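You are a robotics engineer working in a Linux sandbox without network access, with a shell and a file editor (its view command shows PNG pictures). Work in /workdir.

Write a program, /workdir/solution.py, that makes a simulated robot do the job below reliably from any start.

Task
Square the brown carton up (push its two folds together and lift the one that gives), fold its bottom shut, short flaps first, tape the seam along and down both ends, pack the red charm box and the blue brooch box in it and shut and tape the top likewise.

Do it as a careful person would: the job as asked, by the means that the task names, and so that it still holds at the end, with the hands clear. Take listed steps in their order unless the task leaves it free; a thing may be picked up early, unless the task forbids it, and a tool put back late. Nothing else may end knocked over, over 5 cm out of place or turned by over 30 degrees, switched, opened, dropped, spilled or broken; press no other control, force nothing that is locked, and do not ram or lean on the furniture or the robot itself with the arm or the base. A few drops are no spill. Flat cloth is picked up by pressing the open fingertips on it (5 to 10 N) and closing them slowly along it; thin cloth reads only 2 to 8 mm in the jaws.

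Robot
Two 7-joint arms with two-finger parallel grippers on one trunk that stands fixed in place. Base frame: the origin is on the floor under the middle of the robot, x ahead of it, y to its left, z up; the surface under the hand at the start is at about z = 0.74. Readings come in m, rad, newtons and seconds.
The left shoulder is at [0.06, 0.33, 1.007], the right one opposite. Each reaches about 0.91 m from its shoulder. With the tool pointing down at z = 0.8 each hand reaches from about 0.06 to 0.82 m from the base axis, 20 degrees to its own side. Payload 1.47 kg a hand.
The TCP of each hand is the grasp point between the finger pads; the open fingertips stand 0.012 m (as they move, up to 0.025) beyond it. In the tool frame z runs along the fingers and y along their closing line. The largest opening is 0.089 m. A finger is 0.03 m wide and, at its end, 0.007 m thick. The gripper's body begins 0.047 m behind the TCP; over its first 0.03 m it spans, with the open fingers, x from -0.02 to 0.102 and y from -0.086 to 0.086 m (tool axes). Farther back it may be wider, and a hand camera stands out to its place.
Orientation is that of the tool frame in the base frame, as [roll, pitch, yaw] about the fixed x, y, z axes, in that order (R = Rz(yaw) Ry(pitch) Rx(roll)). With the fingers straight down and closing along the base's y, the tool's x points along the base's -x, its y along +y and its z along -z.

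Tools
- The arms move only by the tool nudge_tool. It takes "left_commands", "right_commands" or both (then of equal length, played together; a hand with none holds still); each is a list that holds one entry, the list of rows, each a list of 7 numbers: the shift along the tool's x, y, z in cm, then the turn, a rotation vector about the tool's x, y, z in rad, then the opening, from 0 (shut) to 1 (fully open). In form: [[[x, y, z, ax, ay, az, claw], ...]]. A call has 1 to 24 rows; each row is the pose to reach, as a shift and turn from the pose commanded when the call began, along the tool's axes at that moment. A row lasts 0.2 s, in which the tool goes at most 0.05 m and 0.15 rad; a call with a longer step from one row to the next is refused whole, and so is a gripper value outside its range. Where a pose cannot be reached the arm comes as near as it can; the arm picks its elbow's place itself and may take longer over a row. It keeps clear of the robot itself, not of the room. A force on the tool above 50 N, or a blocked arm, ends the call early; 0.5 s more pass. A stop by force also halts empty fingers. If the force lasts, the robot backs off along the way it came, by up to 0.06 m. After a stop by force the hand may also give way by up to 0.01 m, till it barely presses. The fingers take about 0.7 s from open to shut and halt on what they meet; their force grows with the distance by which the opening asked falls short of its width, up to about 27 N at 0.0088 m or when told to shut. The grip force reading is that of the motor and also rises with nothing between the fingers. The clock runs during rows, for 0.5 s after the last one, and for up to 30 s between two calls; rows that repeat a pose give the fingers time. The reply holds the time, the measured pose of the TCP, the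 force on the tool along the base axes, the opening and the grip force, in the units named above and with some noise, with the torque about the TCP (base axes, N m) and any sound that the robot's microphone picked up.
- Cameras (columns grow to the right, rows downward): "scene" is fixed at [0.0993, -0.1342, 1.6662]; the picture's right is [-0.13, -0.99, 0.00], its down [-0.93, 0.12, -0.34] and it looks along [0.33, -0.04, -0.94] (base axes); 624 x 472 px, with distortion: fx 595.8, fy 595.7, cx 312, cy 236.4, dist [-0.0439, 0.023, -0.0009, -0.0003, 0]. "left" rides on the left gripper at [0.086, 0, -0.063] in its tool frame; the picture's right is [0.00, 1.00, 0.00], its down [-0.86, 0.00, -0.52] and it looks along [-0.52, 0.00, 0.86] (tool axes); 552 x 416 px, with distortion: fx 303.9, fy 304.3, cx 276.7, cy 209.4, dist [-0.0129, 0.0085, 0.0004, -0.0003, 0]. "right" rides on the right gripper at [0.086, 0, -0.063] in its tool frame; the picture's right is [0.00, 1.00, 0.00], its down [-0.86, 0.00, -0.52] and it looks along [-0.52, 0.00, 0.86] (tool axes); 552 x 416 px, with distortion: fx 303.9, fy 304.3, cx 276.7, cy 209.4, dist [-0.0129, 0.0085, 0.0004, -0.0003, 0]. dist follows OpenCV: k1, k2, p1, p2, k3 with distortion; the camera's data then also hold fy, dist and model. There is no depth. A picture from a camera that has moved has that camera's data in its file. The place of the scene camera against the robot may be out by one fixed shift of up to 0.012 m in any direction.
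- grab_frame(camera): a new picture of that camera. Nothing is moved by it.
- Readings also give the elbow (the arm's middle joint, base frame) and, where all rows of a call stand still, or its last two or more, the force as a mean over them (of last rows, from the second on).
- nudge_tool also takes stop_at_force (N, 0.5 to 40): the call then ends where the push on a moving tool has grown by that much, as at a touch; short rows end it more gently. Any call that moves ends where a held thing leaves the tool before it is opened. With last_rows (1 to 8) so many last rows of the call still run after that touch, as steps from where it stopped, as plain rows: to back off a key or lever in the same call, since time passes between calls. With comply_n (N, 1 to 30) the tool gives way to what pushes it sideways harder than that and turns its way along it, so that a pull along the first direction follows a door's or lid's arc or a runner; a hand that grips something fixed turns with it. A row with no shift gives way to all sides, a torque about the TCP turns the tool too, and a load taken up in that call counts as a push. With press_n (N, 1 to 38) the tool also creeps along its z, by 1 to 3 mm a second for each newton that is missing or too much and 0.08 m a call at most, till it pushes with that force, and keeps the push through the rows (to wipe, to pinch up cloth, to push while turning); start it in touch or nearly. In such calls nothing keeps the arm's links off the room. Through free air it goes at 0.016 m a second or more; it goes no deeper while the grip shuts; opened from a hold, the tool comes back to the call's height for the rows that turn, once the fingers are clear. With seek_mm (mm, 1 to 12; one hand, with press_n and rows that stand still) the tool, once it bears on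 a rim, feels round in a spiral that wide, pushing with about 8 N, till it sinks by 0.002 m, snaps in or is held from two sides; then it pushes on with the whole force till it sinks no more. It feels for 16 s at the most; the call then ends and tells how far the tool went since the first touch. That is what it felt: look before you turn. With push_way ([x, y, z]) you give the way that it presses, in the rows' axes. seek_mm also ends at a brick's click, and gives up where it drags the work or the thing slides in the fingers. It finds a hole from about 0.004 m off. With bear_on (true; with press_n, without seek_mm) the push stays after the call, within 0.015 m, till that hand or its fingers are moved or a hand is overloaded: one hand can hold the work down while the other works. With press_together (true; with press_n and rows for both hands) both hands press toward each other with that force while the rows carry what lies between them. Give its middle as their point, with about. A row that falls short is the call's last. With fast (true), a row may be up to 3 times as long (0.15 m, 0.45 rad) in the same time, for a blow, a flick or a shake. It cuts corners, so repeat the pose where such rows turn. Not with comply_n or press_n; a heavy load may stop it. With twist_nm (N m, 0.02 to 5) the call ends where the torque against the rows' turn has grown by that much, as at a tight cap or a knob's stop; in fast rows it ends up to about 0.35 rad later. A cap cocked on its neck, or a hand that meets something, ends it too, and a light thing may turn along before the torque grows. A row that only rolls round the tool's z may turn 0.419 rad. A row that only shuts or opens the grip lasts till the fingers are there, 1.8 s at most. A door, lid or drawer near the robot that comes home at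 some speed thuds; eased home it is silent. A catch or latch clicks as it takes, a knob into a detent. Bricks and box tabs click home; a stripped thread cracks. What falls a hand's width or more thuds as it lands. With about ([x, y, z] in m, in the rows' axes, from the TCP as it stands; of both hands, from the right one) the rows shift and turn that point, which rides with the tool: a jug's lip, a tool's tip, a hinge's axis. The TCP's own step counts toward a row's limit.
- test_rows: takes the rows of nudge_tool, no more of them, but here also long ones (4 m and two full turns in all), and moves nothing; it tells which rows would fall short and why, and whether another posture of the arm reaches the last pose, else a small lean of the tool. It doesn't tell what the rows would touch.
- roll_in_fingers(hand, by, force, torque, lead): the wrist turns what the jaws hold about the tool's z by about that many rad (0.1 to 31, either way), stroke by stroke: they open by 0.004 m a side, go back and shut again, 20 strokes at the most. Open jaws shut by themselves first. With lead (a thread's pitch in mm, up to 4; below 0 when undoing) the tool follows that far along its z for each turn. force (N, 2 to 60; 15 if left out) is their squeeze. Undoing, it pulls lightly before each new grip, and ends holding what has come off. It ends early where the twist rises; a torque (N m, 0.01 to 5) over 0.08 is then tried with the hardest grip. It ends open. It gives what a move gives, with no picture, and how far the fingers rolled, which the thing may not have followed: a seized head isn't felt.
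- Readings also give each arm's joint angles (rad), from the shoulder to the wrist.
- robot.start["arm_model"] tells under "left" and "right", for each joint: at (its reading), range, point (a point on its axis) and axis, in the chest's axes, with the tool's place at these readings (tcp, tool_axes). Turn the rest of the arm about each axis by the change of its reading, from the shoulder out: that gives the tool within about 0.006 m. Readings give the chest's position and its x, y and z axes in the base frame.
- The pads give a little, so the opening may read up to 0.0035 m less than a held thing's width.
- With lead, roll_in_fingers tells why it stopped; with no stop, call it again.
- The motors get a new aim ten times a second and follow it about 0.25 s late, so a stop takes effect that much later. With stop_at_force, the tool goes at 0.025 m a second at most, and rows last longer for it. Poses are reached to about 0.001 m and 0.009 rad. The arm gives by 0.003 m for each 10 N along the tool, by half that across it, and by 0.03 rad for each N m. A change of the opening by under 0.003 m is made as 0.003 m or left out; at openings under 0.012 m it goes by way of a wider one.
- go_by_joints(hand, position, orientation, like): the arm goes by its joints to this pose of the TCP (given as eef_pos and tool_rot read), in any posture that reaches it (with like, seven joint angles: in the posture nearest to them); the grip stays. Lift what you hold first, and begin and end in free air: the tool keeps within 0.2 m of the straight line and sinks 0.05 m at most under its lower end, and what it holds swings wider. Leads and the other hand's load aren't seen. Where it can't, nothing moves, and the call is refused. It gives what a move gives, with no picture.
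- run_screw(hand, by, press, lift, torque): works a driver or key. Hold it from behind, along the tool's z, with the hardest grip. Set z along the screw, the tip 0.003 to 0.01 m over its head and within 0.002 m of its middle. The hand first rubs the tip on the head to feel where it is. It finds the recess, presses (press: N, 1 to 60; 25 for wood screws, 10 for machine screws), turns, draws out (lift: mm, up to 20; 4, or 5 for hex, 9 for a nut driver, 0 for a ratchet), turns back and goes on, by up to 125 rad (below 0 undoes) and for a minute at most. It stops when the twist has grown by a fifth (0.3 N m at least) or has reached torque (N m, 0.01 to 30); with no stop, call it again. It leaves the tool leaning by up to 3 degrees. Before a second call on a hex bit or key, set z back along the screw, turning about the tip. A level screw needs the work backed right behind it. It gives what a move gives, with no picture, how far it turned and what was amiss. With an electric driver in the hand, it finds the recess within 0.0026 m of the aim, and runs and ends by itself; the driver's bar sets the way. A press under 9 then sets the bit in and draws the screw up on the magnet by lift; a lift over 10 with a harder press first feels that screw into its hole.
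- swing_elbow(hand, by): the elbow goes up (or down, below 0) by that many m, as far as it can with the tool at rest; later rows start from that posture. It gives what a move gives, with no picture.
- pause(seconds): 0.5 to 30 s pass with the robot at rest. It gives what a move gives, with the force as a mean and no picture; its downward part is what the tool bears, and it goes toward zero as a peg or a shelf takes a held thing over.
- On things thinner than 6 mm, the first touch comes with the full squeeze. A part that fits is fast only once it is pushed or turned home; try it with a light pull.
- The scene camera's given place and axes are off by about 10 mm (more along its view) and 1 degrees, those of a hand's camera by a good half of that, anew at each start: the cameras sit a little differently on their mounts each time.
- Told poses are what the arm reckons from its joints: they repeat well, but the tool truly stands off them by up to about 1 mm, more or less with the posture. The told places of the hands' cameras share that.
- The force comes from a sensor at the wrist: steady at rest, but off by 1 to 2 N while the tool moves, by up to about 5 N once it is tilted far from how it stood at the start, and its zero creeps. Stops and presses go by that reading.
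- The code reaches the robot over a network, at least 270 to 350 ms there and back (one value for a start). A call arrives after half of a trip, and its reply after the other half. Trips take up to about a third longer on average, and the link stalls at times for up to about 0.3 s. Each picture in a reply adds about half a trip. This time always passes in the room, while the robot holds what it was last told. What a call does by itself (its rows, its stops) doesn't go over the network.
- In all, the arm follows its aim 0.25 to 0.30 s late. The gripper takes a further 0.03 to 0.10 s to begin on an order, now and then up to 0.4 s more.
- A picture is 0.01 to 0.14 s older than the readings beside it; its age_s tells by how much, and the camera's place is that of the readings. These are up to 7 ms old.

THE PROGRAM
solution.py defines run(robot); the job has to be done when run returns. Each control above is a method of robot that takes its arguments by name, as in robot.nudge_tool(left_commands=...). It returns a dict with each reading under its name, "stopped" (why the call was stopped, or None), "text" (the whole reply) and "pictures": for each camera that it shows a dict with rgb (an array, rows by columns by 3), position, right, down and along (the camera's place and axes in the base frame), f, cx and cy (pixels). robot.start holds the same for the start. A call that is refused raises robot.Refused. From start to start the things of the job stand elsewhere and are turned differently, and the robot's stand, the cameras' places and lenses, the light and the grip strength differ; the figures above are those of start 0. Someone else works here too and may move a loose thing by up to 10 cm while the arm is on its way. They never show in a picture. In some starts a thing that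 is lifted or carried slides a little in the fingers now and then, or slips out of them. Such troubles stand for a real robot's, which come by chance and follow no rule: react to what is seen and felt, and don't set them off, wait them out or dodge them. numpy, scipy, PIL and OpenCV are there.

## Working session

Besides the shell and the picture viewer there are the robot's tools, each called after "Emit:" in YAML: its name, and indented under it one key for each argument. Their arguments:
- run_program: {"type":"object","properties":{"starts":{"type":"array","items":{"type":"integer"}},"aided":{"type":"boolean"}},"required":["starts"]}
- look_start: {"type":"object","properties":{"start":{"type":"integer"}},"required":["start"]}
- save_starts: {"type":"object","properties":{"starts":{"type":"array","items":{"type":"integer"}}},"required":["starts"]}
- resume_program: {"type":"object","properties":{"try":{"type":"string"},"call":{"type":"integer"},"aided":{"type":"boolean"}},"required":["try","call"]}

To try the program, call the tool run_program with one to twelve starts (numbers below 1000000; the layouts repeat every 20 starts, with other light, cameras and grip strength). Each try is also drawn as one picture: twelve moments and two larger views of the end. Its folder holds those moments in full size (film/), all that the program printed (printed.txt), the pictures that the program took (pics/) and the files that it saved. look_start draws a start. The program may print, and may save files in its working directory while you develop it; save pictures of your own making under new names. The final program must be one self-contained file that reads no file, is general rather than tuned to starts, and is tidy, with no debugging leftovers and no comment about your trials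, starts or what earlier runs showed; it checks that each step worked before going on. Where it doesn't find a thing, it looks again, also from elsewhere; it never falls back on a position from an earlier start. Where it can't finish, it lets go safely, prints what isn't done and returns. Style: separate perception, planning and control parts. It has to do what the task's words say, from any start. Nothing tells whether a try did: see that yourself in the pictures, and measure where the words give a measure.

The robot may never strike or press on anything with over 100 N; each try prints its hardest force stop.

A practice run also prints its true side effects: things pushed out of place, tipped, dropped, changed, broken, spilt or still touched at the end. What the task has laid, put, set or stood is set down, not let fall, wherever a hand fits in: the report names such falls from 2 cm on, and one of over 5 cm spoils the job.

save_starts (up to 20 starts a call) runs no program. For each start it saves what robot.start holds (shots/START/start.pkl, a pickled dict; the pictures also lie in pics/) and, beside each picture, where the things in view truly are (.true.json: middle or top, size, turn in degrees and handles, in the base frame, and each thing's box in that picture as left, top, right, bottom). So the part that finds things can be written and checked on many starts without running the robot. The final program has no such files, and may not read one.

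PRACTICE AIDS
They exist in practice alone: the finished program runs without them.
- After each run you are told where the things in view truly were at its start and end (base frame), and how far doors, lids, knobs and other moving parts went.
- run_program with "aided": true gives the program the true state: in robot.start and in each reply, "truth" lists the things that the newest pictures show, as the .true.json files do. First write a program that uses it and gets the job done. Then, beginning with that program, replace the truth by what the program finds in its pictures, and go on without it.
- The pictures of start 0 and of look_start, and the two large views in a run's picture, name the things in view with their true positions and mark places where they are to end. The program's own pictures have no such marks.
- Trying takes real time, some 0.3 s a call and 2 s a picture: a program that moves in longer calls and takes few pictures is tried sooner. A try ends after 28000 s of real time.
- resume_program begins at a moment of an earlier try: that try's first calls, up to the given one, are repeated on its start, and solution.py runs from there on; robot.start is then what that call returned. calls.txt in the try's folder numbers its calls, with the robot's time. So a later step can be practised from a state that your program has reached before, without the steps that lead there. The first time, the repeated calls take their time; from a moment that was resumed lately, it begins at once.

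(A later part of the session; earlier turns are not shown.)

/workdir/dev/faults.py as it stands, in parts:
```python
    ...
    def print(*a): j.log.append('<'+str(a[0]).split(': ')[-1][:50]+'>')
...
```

```bash
cd /workdir && python3 -c "
from PIL import Image
im=Image.open('runs/086_start103/film/11_1184s.png'); print(im.size)
a=Image.open('runs/086_start103/film/06_895s.png')
W,H=im.size
c=lambda i:i.crop((int(W*.30),int(H*.35),int(W*.75),int(H*.8))).resize((700,530),Image.LANCZOS)
o=Image.new('RGB',(1400,530)); o.paste(c(a),(0,0)); o.paste(c(im),(700,0)); o.save('view/a.png')"; cat dev/faults.py; ls exp
```

```text
(640, 400)
# faults.py F step0 step1 seeds runs...  : dry-run with injected drops (d) / moves (m) of boxes (b) / gun (g) from saved states
import os,sys; os.environ['F']=sys.argv[1]; A=sys.argv[2:]
exec(open('/workdir/dev/dry.py').read().split("if __name__")[0]); exec(open('/workdir/dev/harness.py').read().split('def angles_')[0])
pr=print; ims=[]; bad=[]
for r in sum([sorted(glob.glob('/workdir/runs/%s*'%a)) for a in A[3:]],[]):
  for seed in range(*map(int,A[2].split(':'))):
    f=r+'/state_%02d.pkl'%int(A[0])
    if not os.path.exists(f): continue
    S=loads_(open(f,'rb').read()); k=int(r.split('start')[1]); j=Dry(Kin(k)); j.log=[]; j.done=set(); j.r=np.random.default_rng(k+1000*seed); TRUE.clear()
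    vars(j).update({a:b for a,b in S['job'].items() if a in vars(j)}); j.adopt(j.world); j.mover.blocks=lambda:ROBOT_STAND; j.mover.stand_by(); j.adopt(j.world); t0=time.time()
    def print(*a): j.log.append('<'+str(a[0]).split(': ')[-1][:50]+'>')
    try: ok=all(j.attempt(*st) for st in j.steps()[int(A[0]):int(A[1])])
    except Exception: ok=False; j.log.append(traceback.format_exc()[-500:])
    print=pr
    if ok and not os.environ.get('L'): print('ok%.0f'%(time.time()-t0),end=' ',flush=True); continue
    print('\n',k,seed,ok,'%.0fs'%(time.time()-t0),*[x[-22:] for x in j.log if x[0] in 'DR<' and x!='<>'][:5],flush=True)
    if not ok: ims.append(top(j.world,label='%d/%d'%(k,seed))); bad.append((k,seed,j.world,j.homes))
while len(ims)%4: ims.append(ims[0]*0+255)
if ims: cv2.imwrite('/workdir/view/f_%s.png'%sys.argv[1],np.vstack([np.hstack(ims[i:i+4]) for i in range(0,len(ims),4)])[...,::-1])
open('/tmp/bad_%s.pkl'%sys.argv[1],'wb').write(dumps_(bad))
gunback.py
gunflip.py
peek.py
pop.py
stick.py
upset.py
```

View /workdir/view/a.png

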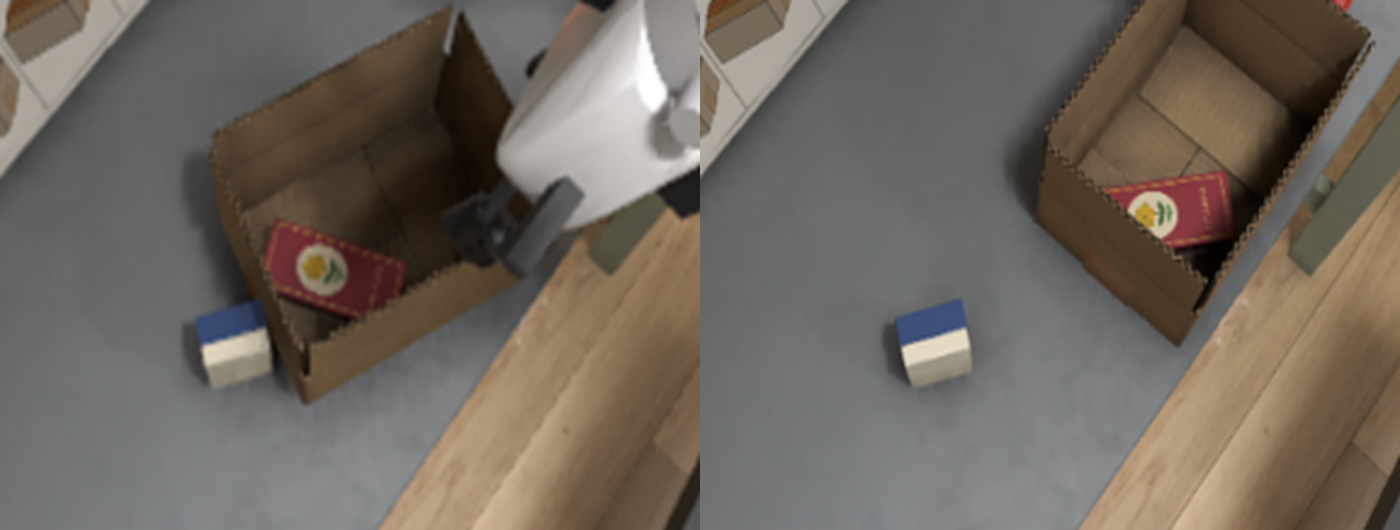

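```bash
cd /workdir && cat src/10_geometry.py | sed -n 1,160p && grep -n "def tip_at" -A22 src/20_robot_model.py && grep -n "def carrying_cares" -A14 src/*.py && grep -n "def tracks" -A48 src/50_motion_planning.py
```

```text
"""Square up a flat carton, close and tape its bottom, pack two boxes in it, close and tape its top.

Parts: geometry and models, perception, planning, control, and the job that ties them together.
Lengths are in metres, forces in newtons, joint angles in radians and all other angles in degrees.
"""
import itertools
import re
from collections import Counter
from contextlib import contextmanager, suppress
from copy import copy
from dataclasses import dataclass, field, replace
from functools import cache, partial
from typing import Callable, NamedTuple

import cv2
import numpy as np
from scipy.optimize import least_squares
from scipy.spatial import cKDTree
from scipy.spatial.transform import Rotation

# ======================================================================================
# Geometry
# ======================================================================================

X, Y, UP = np.eye(3)
SIDES = ("left", "right")


class Setback(Exception):
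    """A step could not be planned or did not work."""


class Cramped(Setback):
    """There is no room for the hands to do a step."""


def vec(*values):
    return np.array(values, float)


def norm(v):
    return np.linalg.norm(v, axis=-1)


def unit(v):
    v = np.asarray(v, float)
    return v / np.maximum(norm(v), 1e-12)[..., None]


def cos(degrees):
    return np.cos(np.radians(degrees))


def sin(degrees):
    return np.sin(np.radians(degrees))


def wrap(degrees, period=360.0):
    return (degrees + period / 2) % period - period / 2


def heading(yaw):
    return vec(cos(yaw), sin(yaw), 0.0)


def bearing(v):
    return float(np.degrees(np.arctan2(v[1], v[0])))


def at_height(point, z):
    return vec(point[0], point[1], z)


def turn(axis, degrees):
    x, y, z = unit(axis)
    k = np.array([[0, -z, y], [z, 0, -x], [-y, x, 0]])
    return np.eye(3) + sin(degrees) * k + (1 - cos(degrees)) * k @ k


def from_rotvec(w):
    return turn(w, np.degrees(norm(w)))


def to_rotvec(R):
    """Rotation vectors of rotation matrices that turn by less than half a turn."""
    s = 0.5 * np.stack([R[..., 2, 1] - R[..., 1, 2], R[..., 0, 2] - R[..., 2, 0],
                        R[..., 1, 0] - R[..., 0, 1]], -1)
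    return unit(s) * np.arctan2(norm(s), (np.trace(R, axis1=-2, axis2=-1) - 1) / 2)[..., None]


def swing_onto(a, b):
    """The least rotation that takes one unit vector to another."""
    return turn(np.cross(a, b), np.degrees(np.arctan2(norm(np.cross(a, b)), a @ b)))


def frame(z, x):
    """Right-handed axes with the given z and an x as near as can be to the given one."""
    z = unit(z)
    x = unit(x - z * (x @ z))
    return np.column_stack([x, np.cross(z, x), z])


def leaning(toward, degrees):
    """The downward direction, swung by an angle toward a level direction."""
    return -UP * cos(degrees) + toward * sin(degrees)


def other(side):
    return SIDES[1 - SIDES.index(side)]


class Pose(NamedTuple):
    """Place and axes of a tool or thing; grip is a tool's opening from 0 to 1."""
    p: np.ndarray
    R: np.ndarray
    grip: float = 0.0

    def shifted(self, by):
        return Pose(self.p + by, self.R, self.grip)

    def gripping(self, grip):
        return Pose(self.p, self.R, grip)

    def toward(self, goal, t):
        R = self.R @ from_rotvec(to_rotvec(self.R.T @ goal.R) * t)
        return Pose(self.p + (goal.p - self.p) * t, R, self.grip + (goal.grip - self.grip) * t)

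    def carry(self, local):
        """A pose given in this frame, in the base frame."""
        return Pose(self.p + self.R @ local.p, self.R @ local.R, local.grip)

    def inverse(self):
        return Pose(-self.R.T @ self.p, self.R.T)

    def points(self, local):
        return self.p + local @ self.R.T


CUBE = np.array(list(itertools.product((-1.0, 1.0), repeat=3)))


class Block(NamedTuple):
    """An oriented box."""
    centre: np.ndarray
    axes: np.ndarray
    half: np.ndarray

    @classmethod
    def between(cls, low, high, pose=Pose(np.zeros(3), np.eye(3))):
        low, high = np.asarray(low, float), np.asarray(high, float)
        return cls(pose.points((low + high) / 2), pose.R, (high - low) / 2)

    def corners(self):
        return self.centre + (CUBE * self.half) @ self.axes.T

    def distance(self, points):
        d = np.abs((points - self.centre) @ self.axes) - self.half
        return norm(np.maximum(d, 0)) + np.minimum(d.max(-1), 0)


16:def tip_at(point, R, grip=0.0):
17-    """The tool pose that has the middle between the fingertips at a point."""
18-    return Pose(point - R[:, 2] * finger_reach(grip), R, grip)
19-
20-
21-def touching(point, normal, R, grip=0.0):
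22-    """The tool pose whose fingertips just touch a surface, given its outward normal."""
23-    half = vec(FINGER_HALF_WIDTH, FINGER_THICKNESS + grip * JAW_SPAN / 2)
24-    return tip_at(point + normal * (half @ np.abs(normal @ R[:, :2])), R, grip)
25-
26-
27-def hand_spheres(grip):
28-    """Rows of x, y, z and radius in the tool frame; the last six are the fingers."""
29-    jaw, tip = grip * JAW_SPAN / 2, finger_reach(grip) - 0.007
30-    knuckle = [np.interp(grip, (0.0, 0.62, 1.0), way) for way in ((0.041, 0.062, 0.073), (-0.044, -0.055, -0.066))]
31-    rows = [(0, 0, -0.195, 0.044), (0, 0, -0.152, 0.048), (-0.036, 0, -0.107, 0.030),
32-            (0.090, 0, -0.083, 0.026), (0.055, 0, -0.110, 0.016)]
33-    for s in (-1, 1):
34-        rows += [(0, s * 0.020, -0.115, 0.037), (0, s * 0.025, -0.073, 0.033),
35-                 (0, s * knuckle[0], knuckle[1], 0.017), (0, s * (jaw + 0.02), tip - 0.052, 0.016)]
36-    for s in (-1, 1):
37-        rows += [(0, s * (jaw + 0.006), tip - 0.030, 0.016),
38-                 (0.009, s * (jaw + 0.002), tip, 0.007), (-0.009, s * (jaw + 0.002), tip, 0.007)]
src/50_motion_planning.py:171:def carrying_cares(grasp, table):
src/50_motion_planning.py-172-    """A load is never turned over, and is best carried level and low over the table, in case it slips."""
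src/50_motion_planning.py-173-    def upright(R):
src/50_motion_planning.py-174-        return (R @ grasp.R[2])[..., 2]
src/50_motion_planning.py-175-
src/50_motion_planning.py-176-    return (lambda p, R: upright(R) + 0.3, lambda p, R: table.inset(p) - 0.04,
src/50_motion_planning.py-177-            lambda p, R: TABLE + 0.33 - p[..., 2], lambda p, R: upright(R) - cos(25))
src/50_motion_planning.py-178-
src/50_motion_planning.py-179-
src/50_motion_planning.py-180-def camera_pose(eye, target, roll, grip=1.0):
src/50_motion_planning.py-181-    """The tool pose for a picture from eye toward target; with no roll the picture's top is ahead."""
src/50_motion_planning.py-182-    axes = frame(target - eye, vec(0.0, -1.0, 0.0)) @ turn(UP, roll)
src/50_motion_planning.py-183-    return Pose(eye, axes).carry(CAMERA_MOUNT.inverse()).gripping(grip)
src/50_motion_planning.py-184-
src/50_motion_planning.py-185-
53:    def tracks(self, side, skill, choices, blocks, work=(), load=NO_LOAD, near=None, start=None, seeds=5):
54-        """The workable ways for one arm to do a skill with any of some choices, cheapest first.
55-
56-        Fingers and load may touch the table. The hand may touch the work, the arm's links may not.
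57-        """
58-        arm, paths = self.arms[side], [skill(*choice) for choice in choices]
59-        blocks = [*blocks, self.arms[other(side)].pedestal]
60-        stages = [stage for stage, poses in paths[0].items() for _ in poses]
61-        paths = [sum(path.values(), []) for path in paths]
62-        p = np.array([[pose.p for pose in path] for path in paths])
63-        R = np.array([[pose.R for pose in path] for path in paths])
64-        hand = np.array([np.r_[hand_spheres(pose.grip), load] for pose in paths[0]])
65-        body = len(hand[0]) - len(load) - FINGER_SPHERES
66-        tool = p[:, :, None] + hand[..., :3] @ R.swapaxes(-1, -2)
67-        gaps = block_gaps(tool, hand[0, :, 3], blocks)
68-        gaps[..., :body] = np.minimum(gaps[..., :body], tool[..., :body, 2] - hand[0, :body, 3] - TABLE) - 0.003
69-        room = gaps.min((1, 2))
70-        stretch = norm(p - 0.22 * R[..., 2] - arm.shoulder)
71-        index = np.flatnonzero((room > 0) & (stretch.max(1) < 0.76) & (stretch.min(1) > 0.16))
72-        if not len(index):
73-            return []
74-        if start is None:
75-            q, index = arm.seeds(p[index, 0], R[index, 0], seeds).reshape(-1, 7), np.repeat(index, seeds)
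76-        else:
77-            q = np.tile(start, (len(index), 1))
78-        postures = np.zeros((len(index), 0, 7))
79-        for t in range(p.shape[1]):
80-            fresh = t == 0 and start is None
81-            q, miss = arm.solve(p[index, t], R[index, t], q, 8 if fresh else 4,
82-                                0.1 * fresh * (np.arange(len(q)) % 2)[:, None])
83-            good = (miss < 0.001) & (arm.leeway(q) > 0.12)
84-            q, index, postures = q[good], index[good], np.concatenate([postures, q[:, None]], 1)[good]
85-            if not len(index):
86-                return []
87-        centres, radii = arm.hull(postures, hand)
88-        links = slice(Arm.TRUNK, len(Arm.LINKS))
89-        link_room = np.minimum(block_gaps(centres[..., links, :], radii[links], [*blocks, *work]),
90-                               centres[..., links, 2] - radii[links] - TABLE).min((1, 2)) - 0.008
91-        room = np.minimum(room[index], np.minimum(link_room, self_gap(centres, radii).min(1) + 0.01))
92-        travel = 0.05 + 4 * norm(np.diff(p, axis=1)) + norm(to_rotvec(R[:, 1:] @ R[:, :-1].swapaxes(-1, -2)))
93-        haste = np.abs(np.diff(postures, axis=1)).max(2) / travel[index]
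94-        cost = (np.abs(postures - arm.REST).max(1) @ vec(0.15, 0.2, 0.2, 0.15, 0.12, 0.08, 0.05)
95-                + 4 * np.maximum(0, 0.45 - arm.leeway(postures).min(1))
96-                + 2 * np.maximum(0, 0.9 - postures[..., 3].min(1))
97-                + 0.5 * np.maximum(0, haste.max(1, initial=0) - 1.5)
98-                + 30 * np.maximum(0, 0.02 - room))
99-        if near is not None:
100-            cost += 0.06 * norm(postures[:, 0] - near)
101-        return [Track(choices[index[i]], stages, postures[i], centres[i], radii, cost[i])
```

```bash
cd /workdir && cat exp/upset.py exp/peek.py dev/ed.py; cat dev/dry.py; sed -n '455,520p' runs/086_start103/calls.txt | cut -c1-110
```

```text
def PRE_(job,R):
    H=job.hands; job.review()
    def tr(c): return {k:v for k,v in R.T[{'red':'red charm box','blue':'blue brooch box'}[c]].items() if k in('centre','yaw','tilt')}
    def topple(box,roll,way,spot):
        side=job.take_box(box); b=job.held[side].thing; g=b.pose.inverse().carry(H.aim[side].shifted(-UP*0.09)); b=b.placed(spot,180*round(b.yaw/180))
        Rr=b.pose.R@turn(X,roll*-np.sign(b.pose.R[:,1]@way)); p=at_height(spot,TABLE+np.abs(Rr[2])@b.half+0.003)
        o=(2*b.half[1]+0.02)/JAW_SPAN; pose=Pose(p,Rr).carry(g); S=hand_spheres(o)
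        low=(pose.points(S[:,:3])[:,2]-S[:,3]).min()-TABLE
        pose=pose.shifted(UP*max(0,0.004-low)); up=b.pose.carry(g).shifted(UP*0.09)
        print('low',low,H.move(side,up,pose.shifted(UP*0.06),pose,step=0.02))
        th=job.let_go(side); H.grip(side,o); H.rest(); H.shift(side,-pose.R[:,2]*0.04,step=0.045); H.move(side,Pose(H.aim[side].p+UP*0.01,up.R,o)); H.shift(side,UP*0.1)
        job.lost[th.name]=th; job.review(th.name); t=job.world.things[th.name]
        print('TOPPLED',R.n,roll,tr(box.colour),t.upper_side,t.pose.p,t.yaw)
    for c,want,spot in(('blue',90,vec(.47,.13)),('red',180,vec(.64,.17))):
        for k in range(6):
            t=tr(c)['tilt']
            if abs(t-want)<10: break
            try: topple(job.world.things[c+' box'],*((48,Y*(-1)**(k//2)) if 80<t<100 else (72+3*k,Y)),spot)
            except Setback as e: print('FAIL',e); job.recover()
import numpy as np
def run(robot):
    s=robot.start
    print('stopped',s['stopped'],[l for l in s['text'].split('\n') if l.startswith('heard')])
    for d in ('left','right'): print(d,np.round(s[d+'_eef_pos'],3),np.round(s[d+'_wrist_force'],1),s[d+'_opening'],np.round(s[d+'_joint angles'],2))
    for c in ('scene','left','right'):
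        r=robot.grab_frame(camera=c)
import glob,os
def P(f):
    return '/workdir/'+f if os.path.exists('/workdir/'+f) else glob.glob('/workdir/src/%s*'%f)[0]
def sub(f,a,b):
    f=P(f); s=open(f).read(); assert s.count(a)==1,(f,a[:60],s.count(a)); open(f,'w').write(s.replace(a,b))
def between(f,a,b,new):
    f=P(f); s=open(f).read(); i=s.index(a); j=s.index(b,i+1) if b else len(s); open(f,'w').write(s[:i]+new+s[j:])
# kinematic dry run of the real Job: python3 dev/dry.py <starts>  (start>=100: layout s%20 jittered)
exec(open('/workdir/dev/wl.py').read())
import traceback
V=os.environ.get('V')
class Kin:
    class Refused(Exception): pass
    def __init__(s,k):
        s.start=start(k%20); s.h=Hands(Fake(s.start)); s.q={d:s.h.joints(d) for d in SIDES}; s.cmd={d:s.h.pose(d) for d in SIDES}; s.n=0; s.gap=(1,0)
    def rep(s):
        s.n+=1; r=dict(text='heard: rip, snap',stopped=None)
        for d in SIDES:
            p=s.h.arms[d].pose(s.q[d]); r.update({d+'_eef_pos':p.p,d+'_tool_rot':Rotation.from_matrix(p.R).as_euler('xyz'),d+'_joint angles':s.q[d],d+'_opening':s.cmd[d].grip*JAW_SPAN})
        return r
    def pause(s,**k): return s.rep()
    def go_by_joints(s,hand,like,**k): s.q[hand]=vec(*like); s.cmd[hand]=s.h.arms[hand].pose(s.q[hand],s.cmd[hand].grip); return s.rep()
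    def nudge_tool(s,**k):
        for d in SIDES:
            c=s.cmd[d]
            for r in k.get(d+'_commands',[[]])[0]:
                p=c.carry(Pose(vec(*r[:3])/100,Rotation.from_rotvec(r[3:6]).as_matrix(),r[6])); s.q[d],_=s.h.arms[d].solve(p.p,p.R,s.q[d],3); s.cmd[d]=p
        return s.rep()
rng=np.random.default_rng(0)
TRUE={}; F=os.environ.get('F')
def refine(views,thing): return Sighting(thing,0.0 if thing.name in TRUE else 1.0)
def tape_shown(*a): return [None]
def follow_up(views,world,guesses,anywhere=False):
    g=guesses[0]
    if g.name in TRUE: return Sighting(TRUE.pop(g.name),1.0)
    return Sighting(g.moved(*rng.normal(size=3)*(0.003,0.003,1.0)) if len(guesses)>1 else g,1.0)
Hands.bear=lambda s,w,f,*a:f
Hands.holds=lambda s,d:bool(len(s.load[d])) or sys._getframe(1).f_code.co_name!='withdraw'
Eyes.look=lambda s,*c:[]
def grasp_(self,paths,width): pass
Worker.grasp=grasp_
Worker.square=lambda s,p:s.play(p,'down','pop','rise','pin','overfold','back','leave')
def jitter(k):
    r=np.random.default_rng(k); W,_=world(k%20)
    if k<100: return W
    for n in list(W.things):
        for _ in range(200):
            t=W.things[n].moved(*r.normal(size=3)*{'carton':(0.02,0.03,25),'tape gun':(0.02,0.015,6)}.get(n,(0.04,0.04,60)))
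            c=np.concatenate([b.corners() for b in t.blocks()]); c=np.concatenate([(c[:,None]*a+c*(1-a)).reshape(-1,3) for a in (0,.17,.33,.5)])
            if W.room(c,n)>0.006 and W.table.inset(c).min()>(-0.02 if n=='carton' else 0.015): W.things[n]=t; break
    return W
class Dry(Job):
    def survey(s): list(s.tour()); s.adopt(jitter(s.k))
    def present_grasp(s,d): return s.held[d].grasp
    def is_inside(s,b): return b.name not in s.lost and b.name not in s.world.things
    def scatter(s,th,spread,upset):
        W=s.world
        for i in range(2000):
            t=th.upsets()[s.r.choice(len(th.upsets()),p=[.6,.2,.2] if isinstance(th,Box) else [.4,.3,.15,.15])] if upset else th
            t=t.moved(*s.r.normal(size=3)*(spread*(1+i/100),spread*(1+i/100),40 if upset else 10))
            c=np.concatenate([b.corners() for b in t.blocks()]); c=np.concatenate([(c[:,None]*a+c*(1-a)).reshape(-1,3) for a in (0,.17,.33,.5)])
            if W.room(c,t.name)>0.002 and W.table.inset(c).min()>-0.01: return t
    def fault(s,kind,name):
        key=(kind,name,len(s.packed))
        if not F or kind not in F or ('b' if 'box' in name else 'g' if 'gun' in name else 'c') not in F or key in s.done: return False
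        s.done.add(key); return True
    def drop(s,d):
        th=s.held[d].thing; now=s.in_hand(d); u=s.r.uniform(); t=s.scatter(th.placed(th.pose.p*(1-u)+s.carton.pose.p*u,th.yaw+u*wrap(now.yaw-th.yaw)),0.04,True)
        TRUE[th.name]=t; s.lost[th.name]=s.let_go(d); s.log.append('DROP%d'%t.upper_side); s.last=(copy(s.world).having(t),); raise Setback('')
    def right_gun(s):
        u=s.locate(Gun.name).upper_side; super().right_gun(); g=s.lost[Gun.name]; s.log.append('R%d>%d'%(u,g.upper_side))
    def sound_grasp(s,d,lee):
        if s.fault('d',s.held[d].thing.name): s.drop(d)
        return super().sound_grasp(d,lee)
    def approach(s,name,planning):
        if name in s.world.things and s.fault('m',name): TRUE[name]=s.scatter(s.world.things[name],0.045,False); s.log.append('MOVE'); s.last=(s.world.having(TRUE[name]),)
        plan,paths=super().approach(name,planning); f=getattr(plan.skill(s.world.things[name]),'func').__name__
        s.log.append('%s%s'%(f[:4],'' if plan.cost<1 else ' %.1f'%plan.cost)); 
        if V: print(s.log[-1],plan.goal and (plan.goal.pose.p,plan.goal.yaw),'%.0f'%(time.time()-t0),flush=True)
        return plan,paths
    def tape_is_missing(s):
        pc=s.mover.point_camera; n=[]
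        def f(side,eye,t,*a): r=pc(side,eye,t,*a); n.append('y' if r else '.'); return r
        s.mover.point_camera=f; r=super().tape_is_missing(); del s.mover.point_camera; s.log.append(''.join(n)); return r
    def tape(s,e): s.log.append('TAPE %.1f'%worst(s.tactics.tape(s.carton))); super().tape(e)
if __name__=='__main__':
  for k in map(int,sys.argv[1:]):
    R=Kin(k); j=Dry(R); j.k=k; j.log=[]; j.done=set(); j.r=np.random.default_rng(k+1000*int(os.environ.get('S',0))); t0=time.time(); pr=print
    def print(*a,**kw): pr(*a,**kw) if V else j.log.append('<'+' '.join(map(str,a))[:110]+'>')
    try: j.do()
    except Exception: j.log.append(traceback.format_exc()[-700:])
    print=pr; print(k,'n%d %.0fs'%(R.n,time.time()-t0),*j.log,flush=True)
455 818.0 s grab_frame
456 818.5 s grab_frame
457 820.8 s nudge_tool
458 823.2 s nudge_tool
459 825.0 s go_by_joints
460 827.7 s go_by_joints
461 829.5 s go_by_joints
462 831.3 s go_by_joints
463 833.0 s nudge_tool
464 833.3 s grab_frame
465 833.9 s grab_frame
466 834.5 s grab_frame
467 837.8 s go_by_joints
468 839.8 s go_by_joints
469 841.8 s go_by_joints
470 842.2 s grab_frame
471 844.4 s go_by_joints
472 846.4 s go_by_joints
473 848.4 s go_by_joints
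474 848.8 s grab_frame
475 849.3 s grab_frame
476 849.8 s grab_frame
477 852.0 s go_by_joints
478 852.4 s grab_frame
479 854.5 s go_by_joints
480 856.4 s go_by_joints
481 858.3 s go_by_joints
482 860.2 s go_by_joints
483 862.1 s go_by_joints
484 862.5 s grab_frame
485 864.7 s go_by_joints
486 866.8 s go_by_joints
487 868.9 s go_by_joints
488 870.9 s go_by_joints
489 871.2 s grab_frame
490 873.3 s go_by_joints
491 875.1 s go_by_joints
492 876.9 s go_by_joints
493 877.2 s grab_frame
494 879.2 s go_by_joints
495 880.9 s go_by_joints
496 882.7 s go_by_joints
497 885.2 s go_by_joints
498 887.0 s go_by_joints
499 888.8 s go_by_joints
500 889.1 s grab_frame
501 891.3 s go_by_joints
502 893.3 s go_by_joints
503 895.2 s go_by_joints
504 897.2 s go_by_joints
505 899.1 s go_by_joints
506 899.5 s grab_frame
507 901.6 s go_by_joints
508 903.6 s go_by_joints
509 905.6 s go_by_joints
510 905.9 s grab_frame
511 908.1 s go_by_joints
512 910.1 s go_by_joints
513 912.8 s go_by_joints
514 913.1 s grab_frame
515 914.9 s go_by_joints
516 916.5 s go_by_joints
517 916.8 s grab_frame
518 917.4 s grab_frame
519 917.9 s grab_frame
520 919.3 s grab_frame
```

Emit:
save_starts:
  starts: [103]

```text
shots/103: start.pkl, pics/000_scene.true.json, pics/000_right.true.json, pics/000_left.true.json
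```

```bash
cd /workdir && cat src/70_hands.py | sed -n 1,75p; cat dev/wl.py; ls dev; sed -n '436,456p' runs/086_start103/calls.txt | tr '\n' ';'
```

```text
# ======================================================================================
# Control
# ======================================================================================

ROW_SHIFT, ROW_TURN, CALL_ROWS = 0.045, 0.14, 24
STRIDE, LOADED_STRIDE = 0.9, 0.45


class Hands:
    """The robot's controls, in poses of the base frame."""

    def __init__(self, robot):
        self.robot = robot
        self.reading = dict(robot.start)
        chest = Pose(vec(*self.reading["chest position"]),
                     Rotation.from_matrix(np.array(self.reading["chest axes"]).T).as_matrix())
        self.arms = {side: Arm(self.reading["arm_model"][side], chest) for side in SIDES}
        self.aim = {side: self.pose(side) for side in SIDES}
        self.load = {side: NO_LOAD for side in SIDES}
        self.heard = ""

    def pose(self, side):
        R = Rotation.from_euler("xyz", self.reading[side + "_tool_rot"]).as_matrix()
        return Pose(vec(*self.reading[side + "_eef_pos"]), R, float(np.clip(self.opening(side) / JAW_SPAN, 0, 1)))

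    def joints(self, side):
        return vec(*self.reading[side + "_joint angles"])

    def force(self, side):
        return vec(*self.reading[side + "_wrist_force"])

    def opening(self, side):
        return self.reading[side + "_opening"]

    def spheres(self, side):
        return np.r_[hand_spheres(self.pose(side).grip), self.load[side]]

    def hull(self, side):
        return self.arms[side].hull(self.joints(side), self.spheres(side))

    def note(self, reply):
        self.reading.update(reply)
        self.heard += " ".join(line for line in reply["text"].split("\n") if line.startswith("heard"))
        return reply["stopped"]

    def rest(self, seconds=0.5):
        self.note(self.robot.pause(seconds=seconds))

    def picture(self, camera):
        reply = self.robot.grab_frame(camera=camera)
        self.note(reply)
        return self.view(camera, reply["pictures"][camera])

    def view(self, camera, picture):
        hulls = [self.arms[side].hull(self.joints(side), hand_spheres(self.pose(side).grip)) for side in SIDES]
        return View(camera, picture, np.concatenate([np.c_[centres, radii] for centres, radii in hulls]))

    def hop(self, side, goal, stride, retry=True):
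        """Go straight by the joints to a posture; where that is refused, in shorter strides or by the tool."""
        start = self.joints(side)
        count = int(np.ceil(np.abs(goal - start).max() / stride + 1e-9))
        for t in np.arange(1, count + 1) / count:
            q = start + (goal - start) * t
            pose = self.arms[side].pose(q, self.aim[side].grip)
            try:
                stop = self.note(self.robot.go_by_joints(
                    hand=side, position=pose.p.tolist(), like=q.tolist(),
                    orientation=Rotation.from_matrix(pose.R).as_euler("xyz").tolist()))
            except self.robot.Refused:
                stop = self.hop(side, q, stride / 4, False) if retry else self.move(side, pose, step=0.02)
            self.aim[side] = self.pose(side).gripping(pose.grip) if stop else pose
            if stop:
                return stop
        return None

exec(open('/workdir/dev/ld.py').read())
WS=pickle.load(open('/workdir/dev/worlds.pkl','rb'))
H=Hands(Fake(start(0))); P=Planner(H.arms)
def world(s):
    (tp,_,w),lf,th=WS[s]; W=World(Table(Pose(*tp),w),[Block(*b) for b in lf])
    for t in (Carton.flat(),Box.lying('red'),Box.lying('blue'),Gun.lying()): W.things[t.name]=t.placed(*th[t.name])
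    return W,Tactics(P,W)
def standing(end):
    return Carton(Pose(np.zeros(3),frame(UP*end,X))).settled()
def why(side,skill,choice,blocks,work=(),load=NO_LOAD,seeds=12):
    arm=P.arms[side]; path=skill(*choice); st=[k for k,v in path.items() for _ in v]; path=sum(path.values(),[])
    p=np.array([x.p for x in path]); R=np.array([x.R for x in path]); hand=np.array([np.r_[hand_spheres(x.grip),load] for x in path])
    body=len(hand[0])-len(load)-FINGER_SPHERES; tool=p[:,None]+hand[...,:3]@R.swapaxes(-1,-2); gaps=block_gaps(tool,hand[0,:,3],blocks)
    gaps[...,:body]=np.minimum(gaps[...,:body],tool[...,:body,2]-hand[0,:body,3]-TABLE)-0.003
    s=norm(p-0.22*R[...,2]-arm.shoulder); k=np.unravel_index(gaps.argmin(),gaps.shape)
    o='%s %s room %.3f@%s/%d stretch %.2f-%.2f'%(side,choice if len(str(choice))<40 else '',gaps.min(),st[k[0]],k[1],s.min(),s.max())
    q=arm.seeds(p[:1],R[:1],seeds)[0]; Q=np.zeros((len(q),0,7))
    for t in range(len(p)):
        q,m=arm.solve(p[t],R[t],q,8 if t==0 else 4,0.1*(t==0)*(np.arange(len(q))%2)[:,None]); g=(m<0.001)&(arm.leeway(q)>0.12)
        if not g.any(): return print(o,'IK lost at',t,st[t],m.min().round(4),q[m.argmin()].round(2))
        q,Q=q[g],np.concatenate([Q,q[:,None]],1)[g]
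    c,r=arm.hull(Q,hand); L=slice(Arm.TRUNK,len(Arm.LINKS))
    print(o,'n',len(Q),'link',np.minimum(block_gaps(c[...,L,:],r[L],[*blocks,*work]),c[...,L,2]-r[L]-TABLE).min((1,2)).max().round(3),'self',self_gap(c,r).min(1).max().round(3))
def pairwhy(skill,vl,vr,blocks,work=()):
    a=P.tracks('left',skill,[vl],blocks,work); b=P.tracks('right',skill,[vr],blocks,work)
    if not a: why('left',skill,vl,blocks,work)
    if not b: why('right',skill,vr,blocks,work)
    if a and b:
        x,y=max(itertools.product(a,b),key=lambda t:t[0].gap(t[1])-0.001*(t[0].cost+t[1].cost)); G=sphere_gap(x.centres,x.radii,y.centres,y.radii); t=G.argmin(); g=norm(x.centres[t][:,None]-y.centres[t])-x.radii[:,None]-y.radii
        print('cost %.2f %.2f gap %.3f at %d %s spheres'%(x.cost,y.cost,G[t],t,x.stages[t]),np.array(np.unravel_index(g.argmin(),g.shape))-16,'q',x.q.min(0).round(1),x.q.max(0).round(1),y.q.min(0).round(1),y.q.max(0).round(1))
def top(W,*extra,label=''):
    S=300; im=np.full((250,370,3),255,np.uint8)
    def px(p): return np.int32(np.c_[(0.45-p[:,1])*S,(0.92-p[:,0])*S])
    def poly(p,c): cv2.polylines(im,[cv2.convexHull(px(p))],True,c,1,cv2.LINE_AA)
    poly(W.table.pose.points(np.array([(0,0,0),(0,W.table.width,0),(TABLE_DEPTH,0,0),(TABLE_DEPTH,W.table.width,0.)])),(120,120,120))
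    for b in W.fixtures[:4]: poly(b.corners(),(0,0,0))
    for n,t in W.things.items():
        for b in t.blocks(): poly(b.corners(),{'carton':(150,100,0),'red box':(255,0,0),'blue box':(0,0,255),'tape gun':(255,120,0)}[n])
    for t in extra: poly(t.blocks()[0].corners(),(0,170,0))
    cv2.putText(im,str(label),(4,16),0,0.55,(0,0,0),1); return im
am.py
bk.py
cam.py
dry.py
e1.py
e10.py
e11.py
e12.py
e13.py
e14.py
e15.py
e16.py
e17.py
e18.py
e19.py
e2.py
e20.py
e21.py
e22.py
e23.py
e24.py
e25.py
e3.py
e4.py
e5.py
e6.py
e7.py
e8.py
e9.py
ed.py
faults.py
harness.py
kin.py
ld.py
lib0.py
loads.py
mk.py
noisy.py
pk.py
pt.py
qq.py
sc.py
sheet.py
sq.py
survey_job.py
t_find.py
t_plan.py
t_prof.py
unroll.py
vv.py
wl.py
worlds.pkl
436 779.9 s grab_frame;437 781.1 s nudge_tool;438 789.2 s nudge_tool;439 792.1 s nudge_tool;440 793.4 s nudge_tool;441 797.2 s nudge_tool;442 799.0 s go_by_joints;443 801.5 s go_by_joints;444 803.0 s nudge_tool;445 803.3 s grab_frame;446 803.8 s grab_frame;447 804.4 s grab_frame;448 807.5 s go_by_joints;449 809.5 s go_by_joints;450 811.4 s go_by_joints;451 811.8 s grab_frame;452 812.3 s grab_frame;453 813.6 s nudge_tool;454 817.6 s nudge_tool;455 818.0 s grab_frame;456 818.5 s grab_frame;
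```

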